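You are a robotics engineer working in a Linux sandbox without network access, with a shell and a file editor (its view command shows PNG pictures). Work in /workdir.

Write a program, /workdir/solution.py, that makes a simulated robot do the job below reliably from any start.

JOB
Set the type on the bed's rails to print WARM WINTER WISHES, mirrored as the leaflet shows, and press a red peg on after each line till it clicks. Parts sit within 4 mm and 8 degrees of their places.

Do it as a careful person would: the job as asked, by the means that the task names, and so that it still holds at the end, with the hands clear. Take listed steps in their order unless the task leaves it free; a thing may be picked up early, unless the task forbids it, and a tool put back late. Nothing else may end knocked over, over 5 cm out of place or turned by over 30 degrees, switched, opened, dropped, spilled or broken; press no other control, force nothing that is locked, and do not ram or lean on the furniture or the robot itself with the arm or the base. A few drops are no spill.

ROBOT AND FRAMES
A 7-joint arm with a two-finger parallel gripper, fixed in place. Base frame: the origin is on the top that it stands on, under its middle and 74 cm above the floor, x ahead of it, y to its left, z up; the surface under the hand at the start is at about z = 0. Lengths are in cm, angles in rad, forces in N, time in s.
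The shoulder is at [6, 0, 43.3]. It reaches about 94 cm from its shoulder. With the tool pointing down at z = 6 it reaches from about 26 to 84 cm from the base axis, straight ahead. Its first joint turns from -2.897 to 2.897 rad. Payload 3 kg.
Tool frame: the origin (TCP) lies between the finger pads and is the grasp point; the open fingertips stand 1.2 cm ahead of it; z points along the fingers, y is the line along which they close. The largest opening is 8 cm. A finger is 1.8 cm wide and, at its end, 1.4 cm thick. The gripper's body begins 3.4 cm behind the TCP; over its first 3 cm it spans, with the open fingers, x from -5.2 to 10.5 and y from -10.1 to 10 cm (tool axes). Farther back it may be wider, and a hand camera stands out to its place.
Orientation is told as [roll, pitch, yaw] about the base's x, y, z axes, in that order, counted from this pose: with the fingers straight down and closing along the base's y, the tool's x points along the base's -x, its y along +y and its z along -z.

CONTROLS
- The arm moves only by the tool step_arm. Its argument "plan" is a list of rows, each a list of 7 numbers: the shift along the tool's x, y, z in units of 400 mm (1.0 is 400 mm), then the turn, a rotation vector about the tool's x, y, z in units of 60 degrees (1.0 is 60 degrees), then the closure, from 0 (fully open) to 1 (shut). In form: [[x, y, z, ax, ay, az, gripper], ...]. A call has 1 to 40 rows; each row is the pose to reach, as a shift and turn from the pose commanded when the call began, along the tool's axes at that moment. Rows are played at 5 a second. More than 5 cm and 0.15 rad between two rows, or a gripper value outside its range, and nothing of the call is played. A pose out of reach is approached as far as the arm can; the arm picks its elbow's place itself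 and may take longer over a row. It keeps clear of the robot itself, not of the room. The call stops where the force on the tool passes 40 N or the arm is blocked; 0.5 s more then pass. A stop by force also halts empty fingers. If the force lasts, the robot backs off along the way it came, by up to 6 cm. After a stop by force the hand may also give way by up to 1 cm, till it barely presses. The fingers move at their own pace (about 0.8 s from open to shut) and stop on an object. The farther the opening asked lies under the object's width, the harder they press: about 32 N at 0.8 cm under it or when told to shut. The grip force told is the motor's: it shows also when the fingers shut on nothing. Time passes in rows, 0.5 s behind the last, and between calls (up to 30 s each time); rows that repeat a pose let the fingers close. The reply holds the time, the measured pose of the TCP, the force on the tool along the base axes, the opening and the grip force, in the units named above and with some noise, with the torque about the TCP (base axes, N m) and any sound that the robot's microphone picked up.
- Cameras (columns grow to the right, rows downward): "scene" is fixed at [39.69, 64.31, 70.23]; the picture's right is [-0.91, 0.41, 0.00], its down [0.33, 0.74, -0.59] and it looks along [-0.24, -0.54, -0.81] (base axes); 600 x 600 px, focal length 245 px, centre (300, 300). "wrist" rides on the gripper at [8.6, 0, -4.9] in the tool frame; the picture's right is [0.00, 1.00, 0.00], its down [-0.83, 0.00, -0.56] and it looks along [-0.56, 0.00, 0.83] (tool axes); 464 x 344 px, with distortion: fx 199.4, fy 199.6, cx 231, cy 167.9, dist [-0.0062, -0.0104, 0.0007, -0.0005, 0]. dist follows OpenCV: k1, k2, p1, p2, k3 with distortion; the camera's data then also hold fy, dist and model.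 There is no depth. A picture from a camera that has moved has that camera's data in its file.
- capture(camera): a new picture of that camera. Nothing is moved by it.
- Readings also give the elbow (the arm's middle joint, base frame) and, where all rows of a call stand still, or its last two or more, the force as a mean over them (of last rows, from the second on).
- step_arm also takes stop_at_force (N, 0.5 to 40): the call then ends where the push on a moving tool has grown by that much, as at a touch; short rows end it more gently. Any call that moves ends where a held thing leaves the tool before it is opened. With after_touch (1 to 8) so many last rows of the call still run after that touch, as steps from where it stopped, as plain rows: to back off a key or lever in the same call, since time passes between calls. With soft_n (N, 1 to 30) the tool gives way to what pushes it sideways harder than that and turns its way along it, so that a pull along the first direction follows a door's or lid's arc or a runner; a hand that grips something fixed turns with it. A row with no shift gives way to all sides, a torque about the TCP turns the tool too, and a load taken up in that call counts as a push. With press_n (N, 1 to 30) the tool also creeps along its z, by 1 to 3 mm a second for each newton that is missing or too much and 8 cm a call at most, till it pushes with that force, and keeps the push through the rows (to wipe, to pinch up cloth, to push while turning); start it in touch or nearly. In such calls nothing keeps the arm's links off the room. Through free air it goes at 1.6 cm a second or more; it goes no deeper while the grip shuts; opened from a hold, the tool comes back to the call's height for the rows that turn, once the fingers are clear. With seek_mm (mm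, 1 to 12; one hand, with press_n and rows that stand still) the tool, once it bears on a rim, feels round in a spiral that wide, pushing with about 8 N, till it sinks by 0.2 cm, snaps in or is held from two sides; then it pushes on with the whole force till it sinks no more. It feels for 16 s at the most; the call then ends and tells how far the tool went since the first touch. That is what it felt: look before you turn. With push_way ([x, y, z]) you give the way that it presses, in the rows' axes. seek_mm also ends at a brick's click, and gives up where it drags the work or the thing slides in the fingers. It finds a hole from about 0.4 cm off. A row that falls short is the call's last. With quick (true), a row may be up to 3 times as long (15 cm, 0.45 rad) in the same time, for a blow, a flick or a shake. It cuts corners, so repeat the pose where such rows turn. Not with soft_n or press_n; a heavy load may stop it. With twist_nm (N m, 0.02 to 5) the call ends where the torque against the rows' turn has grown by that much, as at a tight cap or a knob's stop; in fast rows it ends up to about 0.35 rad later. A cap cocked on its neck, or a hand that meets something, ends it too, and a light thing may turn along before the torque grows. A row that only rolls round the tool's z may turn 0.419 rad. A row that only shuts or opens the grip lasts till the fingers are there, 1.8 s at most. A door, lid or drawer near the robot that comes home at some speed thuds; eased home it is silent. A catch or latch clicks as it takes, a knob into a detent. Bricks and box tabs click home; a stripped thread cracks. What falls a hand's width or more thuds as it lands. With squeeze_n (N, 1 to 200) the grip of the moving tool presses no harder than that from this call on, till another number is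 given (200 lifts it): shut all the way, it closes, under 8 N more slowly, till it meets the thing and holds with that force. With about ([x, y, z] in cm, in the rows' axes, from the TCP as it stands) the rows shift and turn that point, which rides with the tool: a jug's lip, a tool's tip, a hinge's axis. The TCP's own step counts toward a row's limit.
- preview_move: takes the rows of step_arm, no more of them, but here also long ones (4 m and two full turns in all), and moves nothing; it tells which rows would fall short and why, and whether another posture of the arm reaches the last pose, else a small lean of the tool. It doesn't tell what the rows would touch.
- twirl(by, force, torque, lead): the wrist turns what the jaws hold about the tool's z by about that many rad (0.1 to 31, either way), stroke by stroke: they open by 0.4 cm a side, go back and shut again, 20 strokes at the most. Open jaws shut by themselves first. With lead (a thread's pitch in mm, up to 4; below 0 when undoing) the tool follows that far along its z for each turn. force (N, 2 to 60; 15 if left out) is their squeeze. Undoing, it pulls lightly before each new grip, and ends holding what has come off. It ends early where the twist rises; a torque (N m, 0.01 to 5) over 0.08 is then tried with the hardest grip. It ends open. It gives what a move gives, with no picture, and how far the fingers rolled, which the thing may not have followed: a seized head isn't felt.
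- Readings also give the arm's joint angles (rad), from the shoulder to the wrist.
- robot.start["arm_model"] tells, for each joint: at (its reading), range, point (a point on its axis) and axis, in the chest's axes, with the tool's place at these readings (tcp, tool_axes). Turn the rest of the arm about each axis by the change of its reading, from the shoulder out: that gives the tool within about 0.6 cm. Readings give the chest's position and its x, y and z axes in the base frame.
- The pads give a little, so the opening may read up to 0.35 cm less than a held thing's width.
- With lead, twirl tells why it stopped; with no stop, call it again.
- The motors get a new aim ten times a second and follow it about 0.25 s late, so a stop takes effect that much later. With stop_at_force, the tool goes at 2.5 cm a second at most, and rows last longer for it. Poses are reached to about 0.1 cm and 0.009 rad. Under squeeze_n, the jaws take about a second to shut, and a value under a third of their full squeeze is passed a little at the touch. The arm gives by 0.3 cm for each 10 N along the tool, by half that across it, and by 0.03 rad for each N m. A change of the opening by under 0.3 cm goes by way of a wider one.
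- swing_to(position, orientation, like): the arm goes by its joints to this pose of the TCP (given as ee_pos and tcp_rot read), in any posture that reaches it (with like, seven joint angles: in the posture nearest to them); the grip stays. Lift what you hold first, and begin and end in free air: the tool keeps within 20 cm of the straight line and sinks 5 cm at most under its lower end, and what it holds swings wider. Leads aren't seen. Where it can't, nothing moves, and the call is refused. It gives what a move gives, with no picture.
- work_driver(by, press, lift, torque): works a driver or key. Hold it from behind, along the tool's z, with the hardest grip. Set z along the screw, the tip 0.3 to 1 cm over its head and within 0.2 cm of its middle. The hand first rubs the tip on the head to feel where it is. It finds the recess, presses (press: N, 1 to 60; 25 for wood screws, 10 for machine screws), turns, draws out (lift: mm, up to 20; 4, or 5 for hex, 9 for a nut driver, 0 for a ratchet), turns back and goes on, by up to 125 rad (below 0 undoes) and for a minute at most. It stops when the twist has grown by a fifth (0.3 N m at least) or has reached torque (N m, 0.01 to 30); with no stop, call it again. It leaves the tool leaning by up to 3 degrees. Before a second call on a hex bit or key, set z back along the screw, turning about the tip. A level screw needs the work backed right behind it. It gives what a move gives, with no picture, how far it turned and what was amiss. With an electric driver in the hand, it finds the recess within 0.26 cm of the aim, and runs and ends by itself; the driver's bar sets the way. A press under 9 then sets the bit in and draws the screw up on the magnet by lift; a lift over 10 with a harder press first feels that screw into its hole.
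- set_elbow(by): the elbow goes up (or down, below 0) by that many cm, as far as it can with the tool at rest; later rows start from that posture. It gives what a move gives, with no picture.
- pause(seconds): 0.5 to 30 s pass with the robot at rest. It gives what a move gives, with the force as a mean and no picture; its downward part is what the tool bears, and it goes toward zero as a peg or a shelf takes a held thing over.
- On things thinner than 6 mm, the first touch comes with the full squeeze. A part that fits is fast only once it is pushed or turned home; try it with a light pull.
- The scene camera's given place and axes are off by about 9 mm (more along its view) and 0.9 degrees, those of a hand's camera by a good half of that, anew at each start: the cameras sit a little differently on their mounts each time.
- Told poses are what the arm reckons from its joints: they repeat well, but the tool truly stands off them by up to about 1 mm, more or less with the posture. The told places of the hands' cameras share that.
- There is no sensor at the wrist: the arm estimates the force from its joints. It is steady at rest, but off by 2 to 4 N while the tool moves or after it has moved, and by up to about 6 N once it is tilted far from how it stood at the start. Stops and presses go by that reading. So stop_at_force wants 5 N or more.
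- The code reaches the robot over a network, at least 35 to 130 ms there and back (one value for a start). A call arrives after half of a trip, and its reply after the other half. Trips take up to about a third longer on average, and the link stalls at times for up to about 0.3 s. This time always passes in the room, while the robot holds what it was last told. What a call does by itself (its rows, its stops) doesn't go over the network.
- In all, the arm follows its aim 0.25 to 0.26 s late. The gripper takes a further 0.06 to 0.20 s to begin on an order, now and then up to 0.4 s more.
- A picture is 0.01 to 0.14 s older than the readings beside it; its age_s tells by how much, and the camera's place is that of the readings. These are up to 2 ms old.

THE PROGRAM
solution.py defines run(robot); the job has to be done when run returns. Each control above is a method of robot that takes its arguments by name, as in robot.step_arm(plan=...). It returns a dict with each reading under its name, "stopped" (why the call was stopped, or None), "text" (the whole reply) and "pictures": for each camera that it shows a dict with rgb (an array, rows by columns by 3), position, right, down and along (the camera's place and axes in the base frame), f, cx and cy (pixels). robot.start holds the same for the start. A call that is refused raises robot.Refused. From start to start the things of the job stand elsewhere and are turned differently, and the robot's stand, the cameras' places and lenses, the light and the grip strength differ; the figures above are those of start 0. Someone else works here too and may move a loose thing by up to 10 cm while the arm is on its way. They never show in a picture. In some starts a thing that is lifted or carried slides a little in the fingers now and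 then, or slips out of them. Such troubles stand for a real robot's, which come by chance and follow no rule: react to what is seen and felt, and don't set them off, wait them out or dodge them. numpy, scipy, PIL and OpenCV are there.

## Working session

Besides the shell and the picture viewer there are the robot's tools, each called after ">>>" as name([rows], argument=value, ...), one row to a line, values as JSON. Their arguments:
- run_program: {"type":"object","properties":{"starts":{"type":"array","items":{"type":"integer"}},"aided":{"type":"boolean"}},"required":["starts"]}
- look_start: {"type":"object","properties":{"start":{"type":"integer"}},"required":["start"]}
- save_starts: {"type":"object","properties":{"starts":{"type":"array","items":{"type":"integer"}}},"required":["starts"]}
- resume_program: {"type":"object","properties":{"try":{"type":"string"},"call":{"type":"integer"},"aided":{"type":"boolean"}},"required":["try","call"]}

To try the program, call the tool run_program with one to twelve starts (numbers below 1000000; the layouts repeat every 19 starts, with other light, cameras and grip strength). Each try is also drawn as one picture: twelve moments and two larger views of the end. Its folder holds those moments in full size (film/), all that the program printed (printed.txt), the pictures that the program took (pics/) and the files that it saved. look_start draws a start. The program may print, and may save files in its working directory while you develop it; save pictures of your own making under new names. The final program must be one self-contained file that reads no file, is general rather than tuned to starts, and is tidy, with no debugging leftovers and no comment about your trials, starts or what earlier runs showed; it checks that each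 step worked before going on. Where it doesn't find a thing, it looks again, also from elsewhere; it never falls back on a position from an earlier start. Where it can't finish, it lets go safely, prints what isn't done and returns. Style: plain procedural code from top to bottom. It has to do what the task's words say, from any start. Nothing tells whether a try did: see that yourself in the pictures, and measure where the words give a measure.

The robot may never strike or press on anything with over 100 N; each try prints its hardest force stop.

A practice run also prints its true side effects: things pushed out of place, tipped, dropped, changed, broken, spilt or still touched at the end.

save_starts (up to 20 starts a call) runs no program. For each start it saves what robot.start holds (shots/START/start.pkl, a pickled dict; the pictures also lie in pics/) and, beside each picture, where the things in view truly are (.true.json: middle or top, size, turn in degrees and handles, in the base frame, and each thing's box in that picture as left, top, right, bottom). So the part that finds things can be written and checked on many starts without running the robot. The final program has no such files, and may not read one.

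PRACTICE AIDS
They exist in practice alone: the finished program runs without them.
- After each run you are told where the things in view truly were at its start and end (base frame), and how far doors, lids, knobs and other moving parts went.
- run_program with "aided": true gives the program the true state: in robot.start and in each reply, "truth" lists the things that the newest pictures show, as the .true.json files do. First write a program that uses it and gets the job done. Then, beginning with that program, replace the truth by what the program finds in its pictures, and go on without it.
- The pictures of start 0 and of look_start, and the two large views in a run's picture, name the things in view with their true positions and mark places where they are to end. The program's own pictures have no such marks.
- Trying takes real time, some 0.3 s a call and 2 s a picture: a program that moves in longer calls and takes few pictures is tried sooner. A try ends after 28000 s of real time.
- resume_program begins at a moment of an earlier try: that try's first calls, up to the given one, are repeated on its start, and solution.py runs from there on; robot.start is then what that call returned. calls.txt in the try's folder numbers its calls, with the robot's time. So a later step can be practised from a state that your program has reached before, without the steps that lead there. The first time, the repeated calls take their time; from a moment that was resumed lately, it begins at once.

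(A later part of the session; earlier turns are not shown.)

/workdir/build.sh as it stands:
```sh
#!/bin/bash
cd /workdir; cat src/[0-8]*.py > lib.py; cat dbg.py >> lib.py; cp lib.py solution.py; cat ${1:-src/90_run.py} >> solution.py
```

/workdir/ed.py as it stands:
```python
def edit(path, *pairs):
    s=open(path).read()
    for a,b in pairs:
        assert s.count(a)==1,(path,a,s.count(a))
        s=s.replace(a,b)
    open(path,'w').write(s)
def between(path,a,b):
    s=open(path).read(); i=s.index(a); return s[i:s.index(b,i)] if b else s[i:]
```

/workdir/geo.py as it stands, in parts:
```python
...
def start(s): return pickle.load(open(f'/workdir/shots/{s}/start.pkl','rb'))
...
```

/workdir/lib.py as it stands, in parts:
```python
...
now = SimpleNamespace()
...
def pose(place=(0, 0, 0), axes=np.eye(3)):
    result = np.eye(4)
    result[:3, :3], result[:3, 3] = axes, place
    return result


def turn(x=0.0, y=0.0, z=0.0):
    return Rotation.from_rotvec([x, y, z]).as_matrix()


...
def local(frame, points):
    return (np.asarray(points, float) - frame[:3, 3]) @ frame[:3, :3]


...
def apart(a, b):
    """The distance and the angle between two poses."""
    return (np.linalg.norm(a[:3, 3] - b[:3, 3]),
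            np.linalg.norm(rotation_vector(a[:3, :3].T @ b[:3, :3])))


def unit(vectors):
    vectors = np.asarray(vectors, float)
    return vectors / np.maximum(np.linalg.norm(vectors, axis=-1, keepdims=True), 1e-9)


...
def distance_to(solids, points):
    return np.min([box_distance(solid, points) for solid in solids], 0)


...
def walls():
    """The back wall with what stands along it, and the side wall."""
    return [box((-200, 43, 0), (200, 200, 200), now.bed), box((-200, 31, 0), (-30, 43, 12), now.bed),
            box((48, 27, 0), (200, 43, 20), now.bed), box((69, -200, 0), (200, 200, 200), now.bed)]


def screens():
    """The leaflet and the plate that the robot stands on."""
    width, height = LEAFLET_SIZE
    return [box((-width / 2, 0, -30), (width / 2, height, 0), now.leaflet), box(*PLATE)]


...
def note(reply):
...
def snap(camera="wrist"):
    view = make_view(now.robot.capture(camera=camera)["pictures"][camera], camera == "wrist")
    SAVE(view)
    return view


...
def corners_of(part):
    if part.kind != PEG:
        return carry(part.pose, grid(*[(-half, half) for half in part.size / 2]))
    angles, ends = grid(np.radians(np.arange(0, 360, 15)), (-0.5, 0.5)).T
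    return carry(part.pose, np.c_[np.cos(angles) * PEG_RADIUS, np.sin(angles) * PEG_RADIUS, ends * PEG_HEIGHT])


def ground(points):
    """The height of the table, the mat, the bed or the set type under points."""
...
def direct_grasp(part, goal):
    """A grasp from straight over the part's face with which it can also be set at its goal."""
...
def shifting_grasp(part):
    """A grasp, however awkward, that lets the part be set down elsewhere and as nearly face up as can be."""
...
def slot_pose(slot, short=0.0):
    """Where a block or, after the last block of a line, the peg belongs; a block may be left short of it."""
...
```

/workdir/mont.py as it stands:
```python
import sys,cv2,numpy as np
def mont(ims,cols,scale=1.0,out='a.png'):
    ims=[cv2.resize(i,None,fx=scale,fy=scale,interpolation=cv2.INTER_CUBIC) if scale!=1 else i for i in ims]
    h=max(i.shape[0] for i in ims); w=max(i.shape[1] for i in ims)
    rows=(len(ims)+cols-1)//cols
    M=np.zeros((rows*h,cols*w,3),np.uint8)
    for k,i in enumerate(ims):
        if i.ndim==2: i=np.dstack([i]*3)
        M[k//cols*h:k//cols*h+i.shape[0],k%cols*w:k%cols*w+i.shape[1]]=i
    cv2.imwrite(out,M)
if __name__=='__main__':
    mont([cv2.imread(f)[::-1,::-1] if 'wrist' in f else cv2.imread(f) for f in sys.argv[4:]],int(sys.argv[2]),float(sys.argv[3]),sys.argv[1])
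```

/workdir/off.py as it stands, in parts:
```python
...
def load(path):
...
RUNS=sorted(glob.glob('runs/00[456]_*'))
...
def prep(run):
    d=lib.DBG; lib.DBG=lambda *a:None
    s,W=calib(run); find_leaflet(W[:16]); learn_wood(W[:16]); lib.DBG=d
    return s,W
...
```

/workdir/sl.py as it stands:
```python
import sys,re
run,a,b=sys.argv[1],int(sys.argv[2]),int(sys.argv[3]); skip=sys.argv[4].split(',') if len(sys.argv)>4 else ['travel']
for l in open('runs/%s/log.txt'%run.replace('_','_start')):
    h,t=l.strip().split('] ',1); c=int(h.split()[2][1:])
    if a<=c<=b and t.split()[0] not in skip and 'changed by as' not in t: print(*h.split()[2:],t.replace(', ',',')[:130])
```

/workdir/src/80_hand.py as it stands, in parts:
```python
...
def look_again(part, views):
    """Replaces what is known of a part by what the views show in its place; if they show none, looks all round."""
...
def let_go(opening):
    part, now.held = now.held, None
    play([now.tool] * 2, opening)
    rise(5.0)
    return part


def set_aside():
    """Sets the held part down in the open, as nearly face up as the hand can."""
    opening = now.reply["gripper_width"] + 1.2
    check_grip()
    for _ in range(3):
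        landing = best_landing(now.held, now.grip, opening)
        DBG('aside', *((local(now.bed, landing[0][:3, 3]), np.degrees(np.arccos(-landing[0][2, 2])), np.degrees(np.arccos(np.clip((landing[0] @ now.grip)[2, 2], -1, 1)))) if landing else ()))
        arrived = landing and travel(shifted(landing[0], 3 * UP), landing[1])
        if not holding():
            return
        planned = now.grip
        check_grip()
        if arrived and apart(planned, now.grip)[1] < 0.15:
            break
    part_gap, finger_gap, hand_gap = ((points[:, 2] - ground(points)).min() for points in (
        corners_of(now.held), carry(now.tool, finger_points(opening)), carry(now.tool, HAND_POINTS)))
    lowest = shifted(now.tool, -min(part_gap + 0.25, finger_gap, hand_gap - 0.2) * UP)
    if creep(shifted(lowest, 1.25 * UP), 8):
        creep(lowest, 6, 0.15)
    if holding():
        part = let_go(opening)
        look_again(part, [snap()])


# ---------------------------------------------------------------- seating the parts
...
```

View /workdir/a.png

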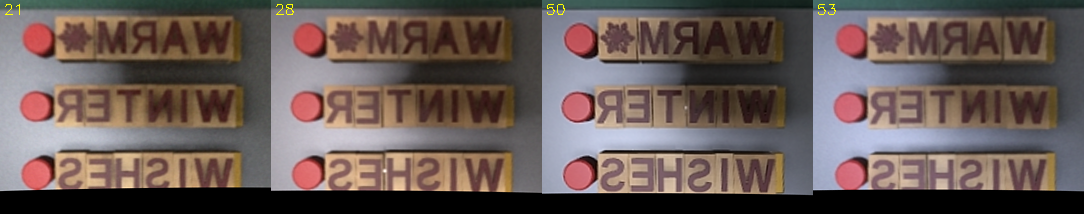

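```bash
cd /workdir && python sl.py 024_28 641 760 travel,CHECK,STOP,grip | cut -c1-100; echo; python sl.py 024_21 381 500 travel,CHECK,STOP,grip | cut -c1-100
```

```text
c641 v160 DROP H [-1.96,-0.97,3.4]
c643 v160 LOST H [-2.75,-5.8,7.51]
c648 v162 scan ?ESooo 20 []
c654 v165 again ? ? 2.0 0.76 0.0 [0.02,-0.03,-0.01] tilt 179.58
c657 v166 again ? ? 2.0 0.74 0.0 [0.0,-0.0,0.0] tilt 179.57
c660 v166 shut 1.94 2.0 7.18 51.51 [-1.2,-0.9,-0.3]
c662 v167 aside [-15.67,-14.07,2.8] 20.06 108.33
c670 v169 again ? ? 2.0 0.69 0.0 [-0.88,-0.36,-0.19] tilt 90.11
c672 v170 again ? ? 2.0 0.73 0.0 [-0.23,-0.14,0.0] tilt 90.03
c674 v171 again ? ? 2.0 0.69 0.0 [0.2,0.13,-0.0] tilt 89.82
c676 v172 again ? ? 2.0 0.69 0.0 [-0.2,-0.13,0.0] tilt 90.0
c679 v172 shut 1.94 2.0 2.06 17.3 [1.4,-2.0,0.8]
c681 v173 aside [-18.24,-5.04,3.28] 54.5 18.33
c688 v175 again ? ? 2.0 0.78 0.0 [-0.19,0.44,-0.47] tilt 179.98
c690 v176 again ? ? 2.0 0.67 0.0 [-0.01,-0.02,0.0] tilt 179.97
c693 v176 shut 1.94 2.0 6.74 51.74 [-2.9,-1.3,0.2]
c695 v177 aside [-17.93,-3.7,3.64] 20.01 108.33
c702 v179 again ? ? 2.0 0.64 0.0 [0.38,-0.59,-0.1] tilt 89.75
c704 v180 again ? ? 2.0 0.88 0.0 [-0.04,0.02,0.0] tilt 89.99
c707 v180 shut 1.94 2.0 1.51 51.62 [-2.2,-2.2,1.0]
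c709 v181 aside [-17.87,-3.52,3.57] 19.82 18.33
c716 v183 again ? H 2.01 0.95 0.94 [-0.22,0.38,-0.39] tilt 0.2
c719 v184 again H H 2.01 1.07 0.97 [0.02,0.09,0.0] tilt 0.19
c722 v184 shut 2.93 3.0 0.21 0.33 [0.6,-1.1,0.4]
c730 v185 down [-0.2,-0.01,0.47] 0.0 [1.98,-0.28,-0.5]
c732 v185 down [-0.25,0.04,0.51] 0.1 [3.25,-0.56,0.5]
c734 v185 down [-0.14,-0.06,0.03] -0.1 [2.26,0.99,0.1]
c735 v185 slid [-0.07,-0.05,0.05] [2.26,1.42,-0.4]
c738 v186 placed H 0.93 0.96 [0.07,0.09,0.0] [0.01,-0.17,-0.21] 0.0
c743 v187 again E E 1.93 1.09 0.95 [0.03,-0.02,-0.06] tilt 31.18
c746 v187 shut 1.86 1.93 1.2 3.34 [-1.7,0.2,0.0]
c748 v188 aside [19.58,12.35,2.93] 33.67 0.0
c755 v190 again E E 1.93 1.1 0.96 [0.06,-0.03,0.05] tilt 0.14
c758 v191 again E E 1.93 1.06 0.95 [0.07,0.05,0.0] tilt 0.25

c381 v91 DROP E [-0.35,0.0,2.34]
c383 v91 LOST E [-3.35,-0.1,6.46]
c388 v93 scan ??EEHISWooo 20 []
c394 v96 again E E 1.93 0.86 0.96 [-0.0,0.01,-0.02] tilt 0.61
c396 v97 again E E 1.93 0.83 0.95 [-0.01,-0.02,0.0] tilt 0.59
c399 v97 shut 3.17 3.0 3.02 14.18 [0.5,2.8,-1.0]
c400 v97 LOST E [-3.15,-0.56,6.15]
c405 v99 scan ??EEHISWooo 20 []
c411 v102 again E E 1.93 0.99 0.96 [0.03,0.02,-0.01] tilt 0.27
c414 v103 again E E 1.93 0.96 0.96 [-0.0,-0.01,-0.0] tilt 0.37
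c417 v103 shut 3.14 3.0 3.0 14.69 [-3.6,-0.6,2.7]
c418 v103 LOST E [-3.16,-0.62,6.52]
c423 v105 scan ??EEHISWooo 20 [[-1.0,-0.0]]
c429 v108 again E E 1.93 0.95 0.95 [-0.05,0.03,-0.03] tilt 18.61
c431 v109 again E E 1.93 0.94 0.96 [-0.01,0.01,-0.01] tilt 18.99
c434 v109 shut 0.0 1.93 1.57 22.53 [-0.3,-2.0,5.3]
c435 v109 MISSED E
c442 v112 again E E 1.93 0.95 0.96 [-0.22,0.59,-0.38] tilt 0.31
c444 v113 again E E 1.93 0.98 0.96 [-0.0,0.0,-0.0] tilt 0.32
c447 v113 shut 2.94 3.0 1.58 0.0 [-1.8,-1.5,0.5]
c455 v114 down [-0.21,-0.03,-0.01] 0.0 [1.2,1.7,-0.2]
c456 v114 slid [0.0,0.02,-0.02] [-0.2,-0.1,-0.5]
c459 v115 placed E 1.05 0.91 [0.04,-0.01,-0.0] [-0.03,-0.07,0.23] 0.0
c465 v118 again ? ? 2.0 0.66 0.0 [-0.01,-0.01,-0.01] tilt 90.06
c471 v121 again ? ? 2.2 0.63 0.0 [0.23,0.03,-0.05] tilt 89.97
c474 v122 again ? ? 2.0 0.61 0.0 [0.0,-0.01,0.0] tilt 90.44
c477 v122 shut 2.97 3.0 6.32 16.62 [-2.3,-1.0,-1.4]
c479 v123 aside [-17.92,-0.24,2.89] 16.45 90.0
c486 v125 again ? ? 1.3 0.58 0.0 [-0.34,0.55,0.01] tilt 179.73
c488 v126 again ? ? 2.2 0.6 0.0 [-0.0,-0.0,0.0] tilt 89.95
c491 v126 shut 3.0 3.0 3.49 44.02 [-2.4,-1.3,2.5]
c493 v127 aside [-17.93,8.8,3.58] 24.48 22.92
c500 v129 again ? ? 2.0 0.63 0.0 [-0.27,-0.67,-0.44] tilt 89.51
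```

```bash
cd /workdir && python - <<'E'
from ed import *
edit('src/80_hand.py',('''        part = let_go(opening)
        look_again(part, [snap()])
''','''        part = let_go(opening)
        part.examined = False
        look_again(part, [snap()])
'''))
E
./build.sh; cat t32.py; grep -h "scan" -B3 runs/02[14]_*/log.txt runs/01[469]_*/log.txt | grep "again" | awk '$8<0.5' | wc -l
```

```text
from off import *
import time, multiprocessing as mp
cv2.setNumThreads(1)
def one(run):
    s,W=prep(run); now.parts=pickle.load(open(run+'/parts.pkl','rb')); out=[]; t0=time.time(); note(start(s%19)); rng=np.random.default_rng(0)
    for p in now.parts: p.slot=None
    for p in list(now.parts):
        goal=slot_pose((1,2)) if p.kind!='o' else slot_pose((1,6))
        g=direct_grasp(p,goal) if p.kind!='?' else None
        if g and g.total<2: continue
        p0=p.pose.copy(); T=[]
        for k in range(6):
            p.pose=pose(p0[:3,3]+rng.normal(size=3)*[.15,.15,.03],turn(z=rng.normal()*.03)@p0[:3,:3]); g=shifting_grasp(p); T.append('X' if not g else '%.1f'%(g.total-6*g.due))
        p.pose=p0
        if 'X' in T or max(map(float,T))>3.5: out.append('%s t%d %s %s'%(p.kind,np.degrees(np.arccos(np.clip(p.pose[2,2],-1,1))),local(now.bed,p.pose[:3,3])[:2].round().astype(int),' '.join(T)))
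    return s,out,round(time.time()-t0)
with mp.Pool(2) as P:
    for r in P.imap(one,[r for r in RUNS if int(r.split('start')[1])<19]): print(*r,flush=True)
0
```

```bash
cd /workdir && export OMP_NUM_THREADS=1 OPENBLAS_NUM_THREADS=1 && cat > t40.py <<'E'
from off import *
for run in sorted(glob.glob('runs/01[4-9]_*')+glob.glob('runs/02[134]_*')):
    if not os.path.exists(run+'/log.txt'): continue
    L=[l.strip().split('] ',1) for l in open(run+'/log.txt')]; S=sorted(int(f.split('_')[-1][:-4]) for f in glob.glob(run+'/state_*.pkl'))
    for k,(h,t) in enumerate(L):
        if t.startswith('scan') and k>30 and not any(x[1].startswith(('LOST','DROP','scan','aside')) for x in L[max(0,k-8):k]):
            c=int(h.split()[2][1:]); a=[s for s in S if s<c]; b=[s for s in S if s>=c]
            if not a or not b: continue
            A,B=(pickle.load(open(run+'/state_%d.pkl'%s,'rb')) for s in (a[-1],b[0]))
            gone=[p for p in A['parts'] if min(np.linalg.norm(p.pose[:3,3]-q.pose[:3,3]) for q in B['parts'])>1]
            new=[p for p in B['parts'] if min(np.linalg.norm(p.pose[:3,3]-q.pose[:3,3]) for q in A['parts'])>1]
            if len(gone)==len(new)==1:
                p,q=gone[0],new[0]; print(run[5:],c,p.kind,q.kind,local(A['bed'],p.pose[:3,3]).round(1),local(A['bed'],q.pose[:3,3]).round(1),'d %.1f'%apart(p.pose,q.pose)[0],'turn %.0f'%np.degrees(apart(p.pose,q.pose)[1]),'tilt %.0f'%np.degrees(np.arccos(min(1,q.pose[2,2]))),'near %.1f'%min(np.linalg.norm(q.pose[:3,3]-o.pose[:3,3]) for o in B['parts'] if o is not q))
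E
python t40.py
```

```text
014_start0 279 I I [21.5  7.2  2. ] [27.6  9.3  2. ] d 6.4 turn 156 tilt 0 near 9.1
014_start8 171 I I [20.   3.1  2. ] [21.8 10.5  2. ] d 7.6 turn 24 tilt 0 near 4.5
016_start17 163 N N [-25.8   4.8   2. ] [-18.7   3.4   2. ] d 7.2 turn 16 tilt 0 near 11.1
016_start6 217 T T [-7.  11.2  2. ] [ 0.6 12.2  2.1] d 7.7 turn 8 tilt 0 near 5.7
019_start88 164 ? ? [-36.9  -8.1   1. ] [-40.6   1.1   1. ] d 9.9 turn 15 tilt 90 near 10.3
021_start22 292 R R [-26.6  15.6   2. ] [-28.9   7.2   2.1] d 8.7 turn 19 tilt 0 near 4.3
021_start26 334 I I [14.7  7.8  2. ] [23.1 10.3  2.1] d 8.8 turn 32 tilt 0 near 9.6
023_start21 478 R R [-22.4 -16.7   1.1] [-28.9 -14.    1.1] d 7.0 turn 2 tilt 0 near 6.4
024_start53 728 W ? [-11.9 -21.3   1.1] [-11.9 -19.4   1.5] d 1.9 turn 90 tilt 90 near 9.5
```

```bash
cd /workdir && export OMP_NUM_THREADS=1 OPENBLAS_NUM_THREADS=1 && cat > t41.py <<'E'
from off import *
import time, multiprocessing as mp
cv2.setNumThreads(1)
def one(run):
    s,W=prep(run); now.parts=pickle.load(open(run+'/parts.pkl','rb')); out=[]; note(start(s%19)); rng=np.random.default_rng(s); n=0
    for p in now.parts: p.slot=None
    for p in list(now.parts):
        p0=p.pose.copy(); done=0
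        for k in range(60):
            a=rng.uniform(0,2*np.pi); p.pose=pose(p0[:3,3]+rng.uniform(6,10)*np.array([np.cos(a),np.sin(a),0]),turn(z=rng.uniform(-.55,.55))@p0[:3,:3])
            C=corners_of(p); G=ground(C+0.5*unit((C-p.pose[:3,3])*[1,1,0]))
            if np.ptp(G)>0 or abs(G[0]-C[:,2].min())>0.3 or local(now.bed,C)[:,1].min()<-23.5: continue
            if min(np.linalg.norm(q.pose[:3,3]-p.pose[:3,3]) for q in now.parts if q is not p)<4 or distance_to(walls()+screens(),C).min()<1.0: continue
            n+=1; done+=1
            g=(p.kind!='?' and direct_grasp(p,slot_pose((1,2)) if p.kind!='o' else slot_pose((1,6)))) or shifting_grasp(p)
            if not g: out.append('%s t%d bed%s base%s r%.0f'%(p.kind,np.degrees(np.arccos(np.clip(p.pose[2,2],-1,1))),local(now.bed,p.pose[:3,3])[:2].round().astype(int),p.pose[:2,3].round().astype(int),np.linalg.norm(p.pose[:2,3]-(6,0))))
            if done>=5: break
        p.pose=p0
    return s,n,out
with mp.Pool(2) as P:
    for r in P.imap(one,[r for r in RUNS if int(r.split('start')[1])<19]): print(*r,flush=True)
E
time python t41.py
```

```text
0 100 ['M t0 bed[ 16 -17] base[18  7] r14']
15 85 ['I t0 bed[-39  22] base[ 82 -47] r89', 'I t0 bed[-44  17] base[ 87 -42] r91', 'I t0 bed[-43  20] base[ 87 -45] r92', 'I t0 bed[-45  17] base[ 88 -42] r92', 'I t0 bed[-47  16] base[ 91 -41] r94']
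6 98 []
1 95 []
10 95 []
11 100 []
2 96 []
3 95 ['E t0 bed[-44   9] base[33 83] r87', 'E t0 bed[-44   5] base[30 83] r86', 'E t0 bed[-46   7] base[32 85] r89', 'I t0 bed[-39  23] base[47 77] r88', 'I t0 bed[-44  18] base[42 82] r90']
4 100 []
5 96 []
7 90 ['R t0 bed[-47  15] base[39 86] r92', 'R t0 bed[-45  11] base[35 83] r88', 'R t0 bed[-40  21] base[46 79] r88']
8 95 ['N t0 bed[-43  -3] base[21 87] r88', 'N t0 bed[-46  -5] base[19 90] r91', 'N t0 bed[-46  -6] base[18 89] r90']
9 96 []
13 89 []
14 97 []
16 91 ['R t0 bed[-46  -3] base[22 85] r86']
17 88 []
18 94 ['R t0 bed[-43   9] base[81 41] r86', 'R t0 bed[-46   5] base[81 46] r88', 'R t0 bed[-44  12] base[84 39] r87', '? t89 bed[-39  20] base[86 30] r86']
real	4m18.690s
user	8m16.855s
sys	0m5.638s
```

>>> save_starts(starts=[200,201,202,203,204,205,206,207,208,209,210,211,212,213,214,215,216,217,218,219])

```text
shots/200: start.pkl, pics/000_scene.true.json, pics/000_wrist.true.json
shots/201: start.pkl, pics/000_scene.true.json, pics/000_wrist.true.json
shots/202: start.pkl, pics/000_scene.true.json, pics/000_wrist.true.json
shots/203: start.pkl, pics/000_scene.true.json, pics/000_wrist.true.json
shots/204: start.pkl, pics/000_scene.true.json, pics/000_wrist.true.json
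shots/205: start.pkl, pics/000_scene.true.json, pics/000_wrist.true.json
shots/206: start.pkl, pics/000_scene.true.json, pics/000_wrist.true.json
shots/207: start.pkl, pics/000_scene.true.json, pics/000_wrist.true.json
shots/208: start.pkl, pics/000_scene.true.json, pics/000_wrist.true.json
shots/209: start.pkl, pics/000_scene.true.json, pics/000_wrist.true.json
shots/210: start.pkl, pics/000_scene.true.json, pics/000_wrist.true.json
shots/211: start.pkl, pics/000_scene.true.json, pics/000_wrist.true.json
shots/212: start.pkl, pics/000_scene.true.json, pics/000_wrist.true.json
shots/213: start.pkl, pics/000_scene.true.json, pics/000_wrist.true.json
shots/214: start.pkl, pics/000_scene.true.json, pics/000_wrist.true.json
shots/215: start.pkl, pics/000_scene.true.json, pics/000_wrist.true.json
shots/216: start.pkl, pics/000_scene.true.json, pics/000_wrist.true.json
shots/217: start.pkl, pics/000_scene.true.json, pics/000_wrist.true.json
shots/218: start.pkl, pics/000_scene.true.json, pics/000_wrist.true.json
shots/219: start.pkl, pics/000_scene.true.json, pics/000_wrist.true.json
```

```bash
cd /workdir && cat > t42.py <<'E'
import glob,pickle,numpy as np,sys
np.set_printoptions(precision=2,suppress=True,linewidth=200)
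n=0
for s in sorted(glob.glob('shots/*/start.pkl'),key=lambda s:int(s.split('/')[1])):
    st=pickle.load(open(s,'rb')); q=np.array(st['joint angles']); k=int(s.split('/')[1]); n+=1
    if (abs(q[0])>1.2 or abs(q[2])>0.5 or st['ee_pos'][0]<10) and k>=int(sys.argv[1]): print(k,k%19,np.array(st['ee_pos']).round(),q,np.array(st['elbow']).round())
print(n)
E
python t42.py 0; cat t26.py; ls runs | grep start12
```

```text
7 7 [ 4. 52. 29.] [ 1.8   0.13 -0.18  2.31  0.04  0.7   1.59] [ 5. 12. 74.]
8 8 [20. 43. 34.] [ 1.23 -0.16  0.03  2.51  0.    0.79  1.25] [ 7.  3. 76.]
11 11 [ 0. 53. 32.] [ 1.92  0.12 -0.25  2.24  0.04  0.79  1.65] [ 4. 12. 74.]
12 12 [-9. 32. 26.] [ 0.78 -0.84  1.39  2.77  1.1   0.96  1.24] [-16. -10.  65.]
13 13 [ 6. 44. 31.] [ 1.09 -0.16  0.49  2.57  0.12  0.72  1.49] [ 4.  4. 76.]
14 14 [-2. 50. 28.] [ 2.16  0.11 -0.42  2.37  0.07  0.68  1.68] [ 3. 11. 74.]
16 16 [-9. 49. 27.] [ 2.21  0.14 -0.34  2.36  0.08  0.65  1.81] [ 1. 11. 74.]
17 17 [ 44. -17.  35.] [ 0.23 -0.33 -0.64  2.6  -0.27  0.83 -0.2 ] [ 3. -6. 75.]
26 7 [ 4. 52. 26.] [ 1.96  0.2  -0.34  2.32  0.11  0.63  1.53] [ 3. 14. 73.]
27 8 [19. 50. 35.] [1.32 0.   0.   2.28 0.   0.86 1.32] [ 8.  8. 75.]
30 11 [-4. 38. 27.] [ 0.94 -0.26  0.94  2.72  0.38  0.61  1.55] [-1.  1. 75.]
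31 12 [16. 52. 29.] [ 1.36  0.16  0.02  2.28 -0.01  0.7   1.38] [ 9. 13. 73.]
32 13 [12. 48. 32.] [ 1.4  -0.03  0.04  2.41  0.    0.76  1.44] [ 7.  7. 75.]
35 16 [12. 41. 33.] [ 1.34 -0.25  0.09  2.64  0.04  0.74  1.41] [ 5.  0. 76.]
45 7 [-1. 52. 26.] [ 2.23  0.21 -0.52  2.31  0.17  0.65  1.58] [ 1. 13. 73.]
49 11 [11. 47. 26.] [ 1.49  0.07 -0.02  2.5   0.    0.57  1.46] [ 7. 11. 74.]
51 13 [12. 40. 27.] [ 1.35 -0.11  0.07  2.7   0.01  0.55  1.41] [ 6.  5. 76.]
52 14 [ 2. 40. 30.] [ 0.96 -0.28  0.74  2.7   0.3   0.67  1.45] [-0.  1. 75.]
54 16 [-7. 39. 30.] [ 1.24 -0.26  0.67  2.67  0.26  0.69  1.7 ] [ 1. -0. 76.]
69 12 [ 9. 49. 33.] [ 1.41 -0.02  0.1   2.37  0.    0.79  1.51] [ 6.  8. 75.]
88 12 [-2. 42. 30.] [ 0.9  -0.24  0.89  2.62  0.29  0.7   1.56] [-0.  2. 75.]
126 12 [17. 37. 27.] [ 1.28 -0.19  0.01  2.78  0.    0.56  1.28] [ 7.  2. 76.]
164 12 [ 9. 41. 29.] [ 1.26 -0.17  0.24  2.66  0.07  0.64  1.44] [ 5.  3. 76.]
202 12 [-8. 45. 35.] [ 0.89 -0.21  0.97  2.43  0.23  0.85  1.69] [-0.  3. 75.]
204 14 [ 9. 38. 31.] [ 1.28 -0.32  0.23  2.76  0.11  0.69  1.41] [ 4. -2. 76.]
210 1 [ 47. -11.  30.] [ 0.43 -0.19 -0.71  2.61 -0.2   0.69 -0.12] [ 8. -5. 76.]
214 5 [48. -9. 30.] [ 0.28 -0.18 -0.51  2.62 -0.13  0.69 -0.11] [ 9. -3. 76.]
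215 6 [-3. 38. 32.] [ 1.17 -0.36  0.66  2.69  0.32  0.77  1.57] [-1. -3. 75.]
217 8 [-1. 42. 30.] [ 0.91 -0.22  0.86  2.6   0.26  0.71  1.55] [ 0.  2. 75.]
59
from off import *
import time
for s in sorted(int(d) for d in os.listdir('shots')):
    setup(s); st=start(s); note(st); read_arm_model(st)
    v=make_view(st['pictures']['scene'],False); sc,now.bed=find_mat([v])
    now.leaflet = now.bed @ pose((*LEAFLET_FOOT, 0), turn(x=np.pi / 2 - LEAFLET_LEAN))
    log=[]; lib.DBG=lambda *a:log.append(a[1:3]); lib.follow=lambda p,o=None:True; lib.snap=lambda:1; t=time.time()
    r=tour(BED_VIEWS[:1])
    if not r or len(log)>1 or log[0][0] or log[0][1]<0: print(s,r,log,now.tool[:3,3].round(),round(time.time()-t,1))
007_start12
008_start12
017_start12
018_start12
```

```bash
cd /workdir && python - <<'E'
import cv2,numpy as np
a=cv2.imread('shots/12/pics/000_scene.png'); b=cv2.imread('shots/54/pics/000_scene.png')
cv2.imwrite('a.png',np.hstack([cv2.resize(x[0:300,150:450],None,fx=1.7,fy=1.7,interpolation=cv2.INTER_CUBIC) for x in (a,b)]))
E
for r in 017 018; do echo == $r; head -c 1800 runs/${r}_start12/printed.txt; head -8 runs/${r}_start12/log.txt | cut -c1-200; done; cat exp6.py | head -40
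```

```text
== 017
0 would fall short: row 1, 2 (row 1: the arm would meet the robot's body; short by 11.4 cm and 0.0 rad; another posture of the arm r
1 would fall short: row 1, 2 (row 1: the arm would meet the robot's body; short by 12.5 cm and 0.0 rad; another posture of the arm r
2 would fall short: row 2 (row 2: the arm would meet the robot's body; short by 45.4 cm and 0.0 rad; another posture of the arm reac
3 would fall short: row 2 (row 2: the arm would meet the robot's body; short by 48.0 cm and 0.0 rad; another posture of the arm reac
4 would fall short: row 1, 2 (row 1: the arm would meet the robot's body; short by 16.9 cm and 0.0 rad; another posture of the arm r
5 would fall short: row 1, 2 (row 1: the arm would meet the robot's body; short by 18.0 cm and 0.0 rad; another posture of the arm r
6 would fall short: row 1, 2 (row 1: the arm would meet the robot's body; short by 18.0 cm and 0.0 rad; another posture of the arm r
7 would fall short: row 1, 2 (row 1: the arm would meet the robot's body; short by 16.1 cm and 0.0 rad; another posture of the arm r
15 [ 0.78  -0.843  1.389  2.765  1.105  0.965  1.236] [-15.8, -10.12, 65.4] None clock: 1.2
{'stopped': None, 'text': "would fall short: row 1 (row 1: the arm would meet the robot's body; short by 42.8 cm and 0.0 rad; another posture of the arm reaches the last pose)", 'would fall short': "row 1 (row 1: the arm would meet the robot's body; short by 42.8 cm and 0.0 rad; another posture of the arm reaches the last pose)", 'pictures': {}}
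0 would fall short: row 1, 2 (row 1: the arm would meet the robot's body; short by 11.4 cm and 0.0 rad; another posture of the arm r
1 would fall short: row 1, 2 (row 1: the arm would meet the robot's body; short by 12.5 cm and 0.0 rad; another posture of the arm r
2 would fall short: row 2 (row== 018
399 0


def rows_to(poses):
    rows = []
    for target in poses:
        step = np.linalg.inv(now.tool) @ target
        rows.append([*(step[:3, 3] / 40), *(rotation_vector(step[:3, :3]) / (np.pi / 3)), 0])
    return np.array(rows).tolist()

def run(robot):
    vars(now).update(robot=COUNTED(robot), mount=np.eye(4), parts=[], held=None, opening=8.0, rail_offset=0.0, shunned=[])
    note(robot.start); read_arm_model(robot.start)
    home = pose((30, 35, 35), now.tool[:3, :3])
    rng = np.random.default_rng(0); n = 0; import re
    for k in range(400):
        d = rng.uniform((-20, -5, -5), (20, 40, 50)); r = rng.uniform(-1.1, 1.1, 3)
        step = pose(now.tool[:3, 3] + d, turn(*r) @ now.tool[:3, :3])
        mid = pose((15, 40, 35 + d[2] / 2), step[:3, :3])
        t = robot.preview_move(plan=rows_to([step, mid, home]))['text']
        m = re.match(r'would fall short: row ([0-9, ]+)\(', t)
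        if not m or '3' not in m[1]:
            print(d.round(), r.round(1), t[:100]); n += 1
            if n > 12: break
    print(k, n)head: cannot open 'runs/017_start12/log.txt' for reading: No such file or directory
head: cannot open 'runs/018_start12/log.txt' for reading: No such file or directory
```

View /workdir/a.png

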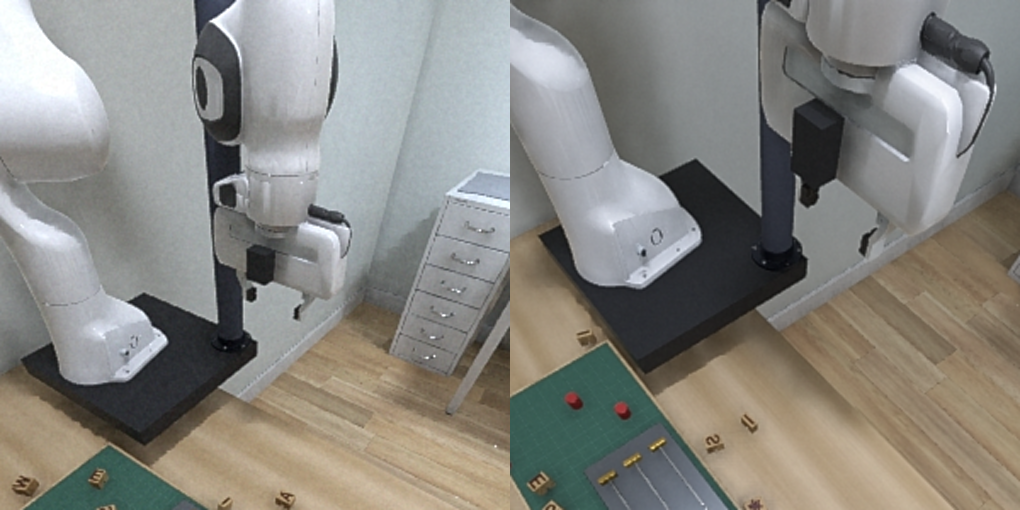

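```bash
cd /workdir && ls && wc -l src/*.py dbg.py solution.py && cat build.sh && cat dbg.py
```

```text
a.png
b.png
base.py
big.txt
build.sh
c.png
c6.pkl
cal.pkl
dbg.py
ed.py
elb.pkl
exp1.py
exp2.py
exp3.py
exp4.py
exp5.py
exp6.py
exp7.py
exp8.py
fin.py
geo.py
glyphs.pkl
held.pkl
lib.py
mk8.sh
mont.py
off.py
old
pegs.pkl
pics
runs
sa.py
sd.py
shots
sl.py
sm.py
solution.py
src
start0
t1.py
t10.py
t11.py
t12.py
t13.py
t14.py
t15.py
t16.py
t17.py
t18.py
t19.py
t2.py
t20.py
t21.py
t22.py
t23.py
t24.py
t25.py
t26.py
t27.py
t28.py
t29.py
t3.py
t30.py
t31.py
t32.py
t33.py
t34.py
t35.py
t36.py
t37.py
t38.py
t39.py
t4.py
t40.py
t41.py
t42.py
t5.py
t6.py
t7.py
t8.py
t9.py
v1.py
v2.py
v3.py
v4.py
    78 src/00_head.py
    77 src/10_geom.py
   150 src/20_arm.py
   152 src/30_move.py
   105 src/40_cam.py
    88 src/50_edges.py
    85 src/55_bed.py
   551 src/60_parts.py
   180 src/70_grasp.py
   496 src/80_hand.py
    41 src/90_run.py
    27 dbg.py
  2030 solution.py
  4060 total
#!/bin/bash
cd /workdir; cat src/[0-8]*.py > lib.py; cat dbg.py >> lib.py; cp lib.py solution.py; cat ${1:-src/90_run.py} >> solution.py


import pickle as _pk, time as _tm
_T0 = _tm.time(); _N = [0]; _V = []; _CALLS = [0]
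def DBG(*a):
    with open("log.txt", "a") as f: print('[%d %d c%d v%d]' % (_tm.time() - _T0, getattr(now, 'reply', {}).get('clock', 0), _CALLS[0], _N[0] - 1), *[np.round(x, 2).tolist() if isinstance(x, (np.ndarray, float)) else x for x in a], file=f)
def _state():
    return {k: v for k, v in vars(now).items() if k not in ('robot', 'views')} | {'parts': [SimpleNamespace(**vars(p) | {'views': []}) if p.views else p for p in now.parts]} | {'reply': {k: v for k, v in now.reply.items() if k != 'pictures'}}
def SAVE(view):
    view.number = _N[0]; _N[0] += 1
    with open('views.pkl', 'ab') as f:
        _pk.dump({k: v for k, v in vars(view).items() if k in ('told', 'on_hand', 'tool', 'opening', 'rgb', 'focal', 'centre', 'dist', 'number')} | {'state': _state(), 'call': _CALLS[0], 'truth': getattr(now.robot, 'truth', None)}, f)
def CHECK(name):
    DBG('CHECK', name)
    _pk.dump(_state(), open('state_%d.pkl' % _CALLS[0], 'wb'))
def RESTORE(robot, path):
    now.shunned = []; vars(now).update(_pk.load(open('/workdir/runs/' + path, 'rb'))); [vars(p).setdefault('views', []) for p in now.parts]; now.robot = COUNTED(robot); _CALLS[0] = int(path.split('_')[-1][:-4])
class COUNTED:
    def __init__(self, robot): self.robot, self.start, self.Refused = robot, robot.start, robot.Refused
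    def __getattr__(self, name):
        if name == 'truth': return None
        def call(**k):
            r = getattr(self.robot, name)(**k); _CALLS[0] += 1
            if 'truth' in r: self.truth = r['truth']
            if r.get('stopped') or 'heard' in r: DBG('STOP', name, str(r.get('stopped'))[:70], '| HEARD', r.get('heard'))
            return r
        return call
```

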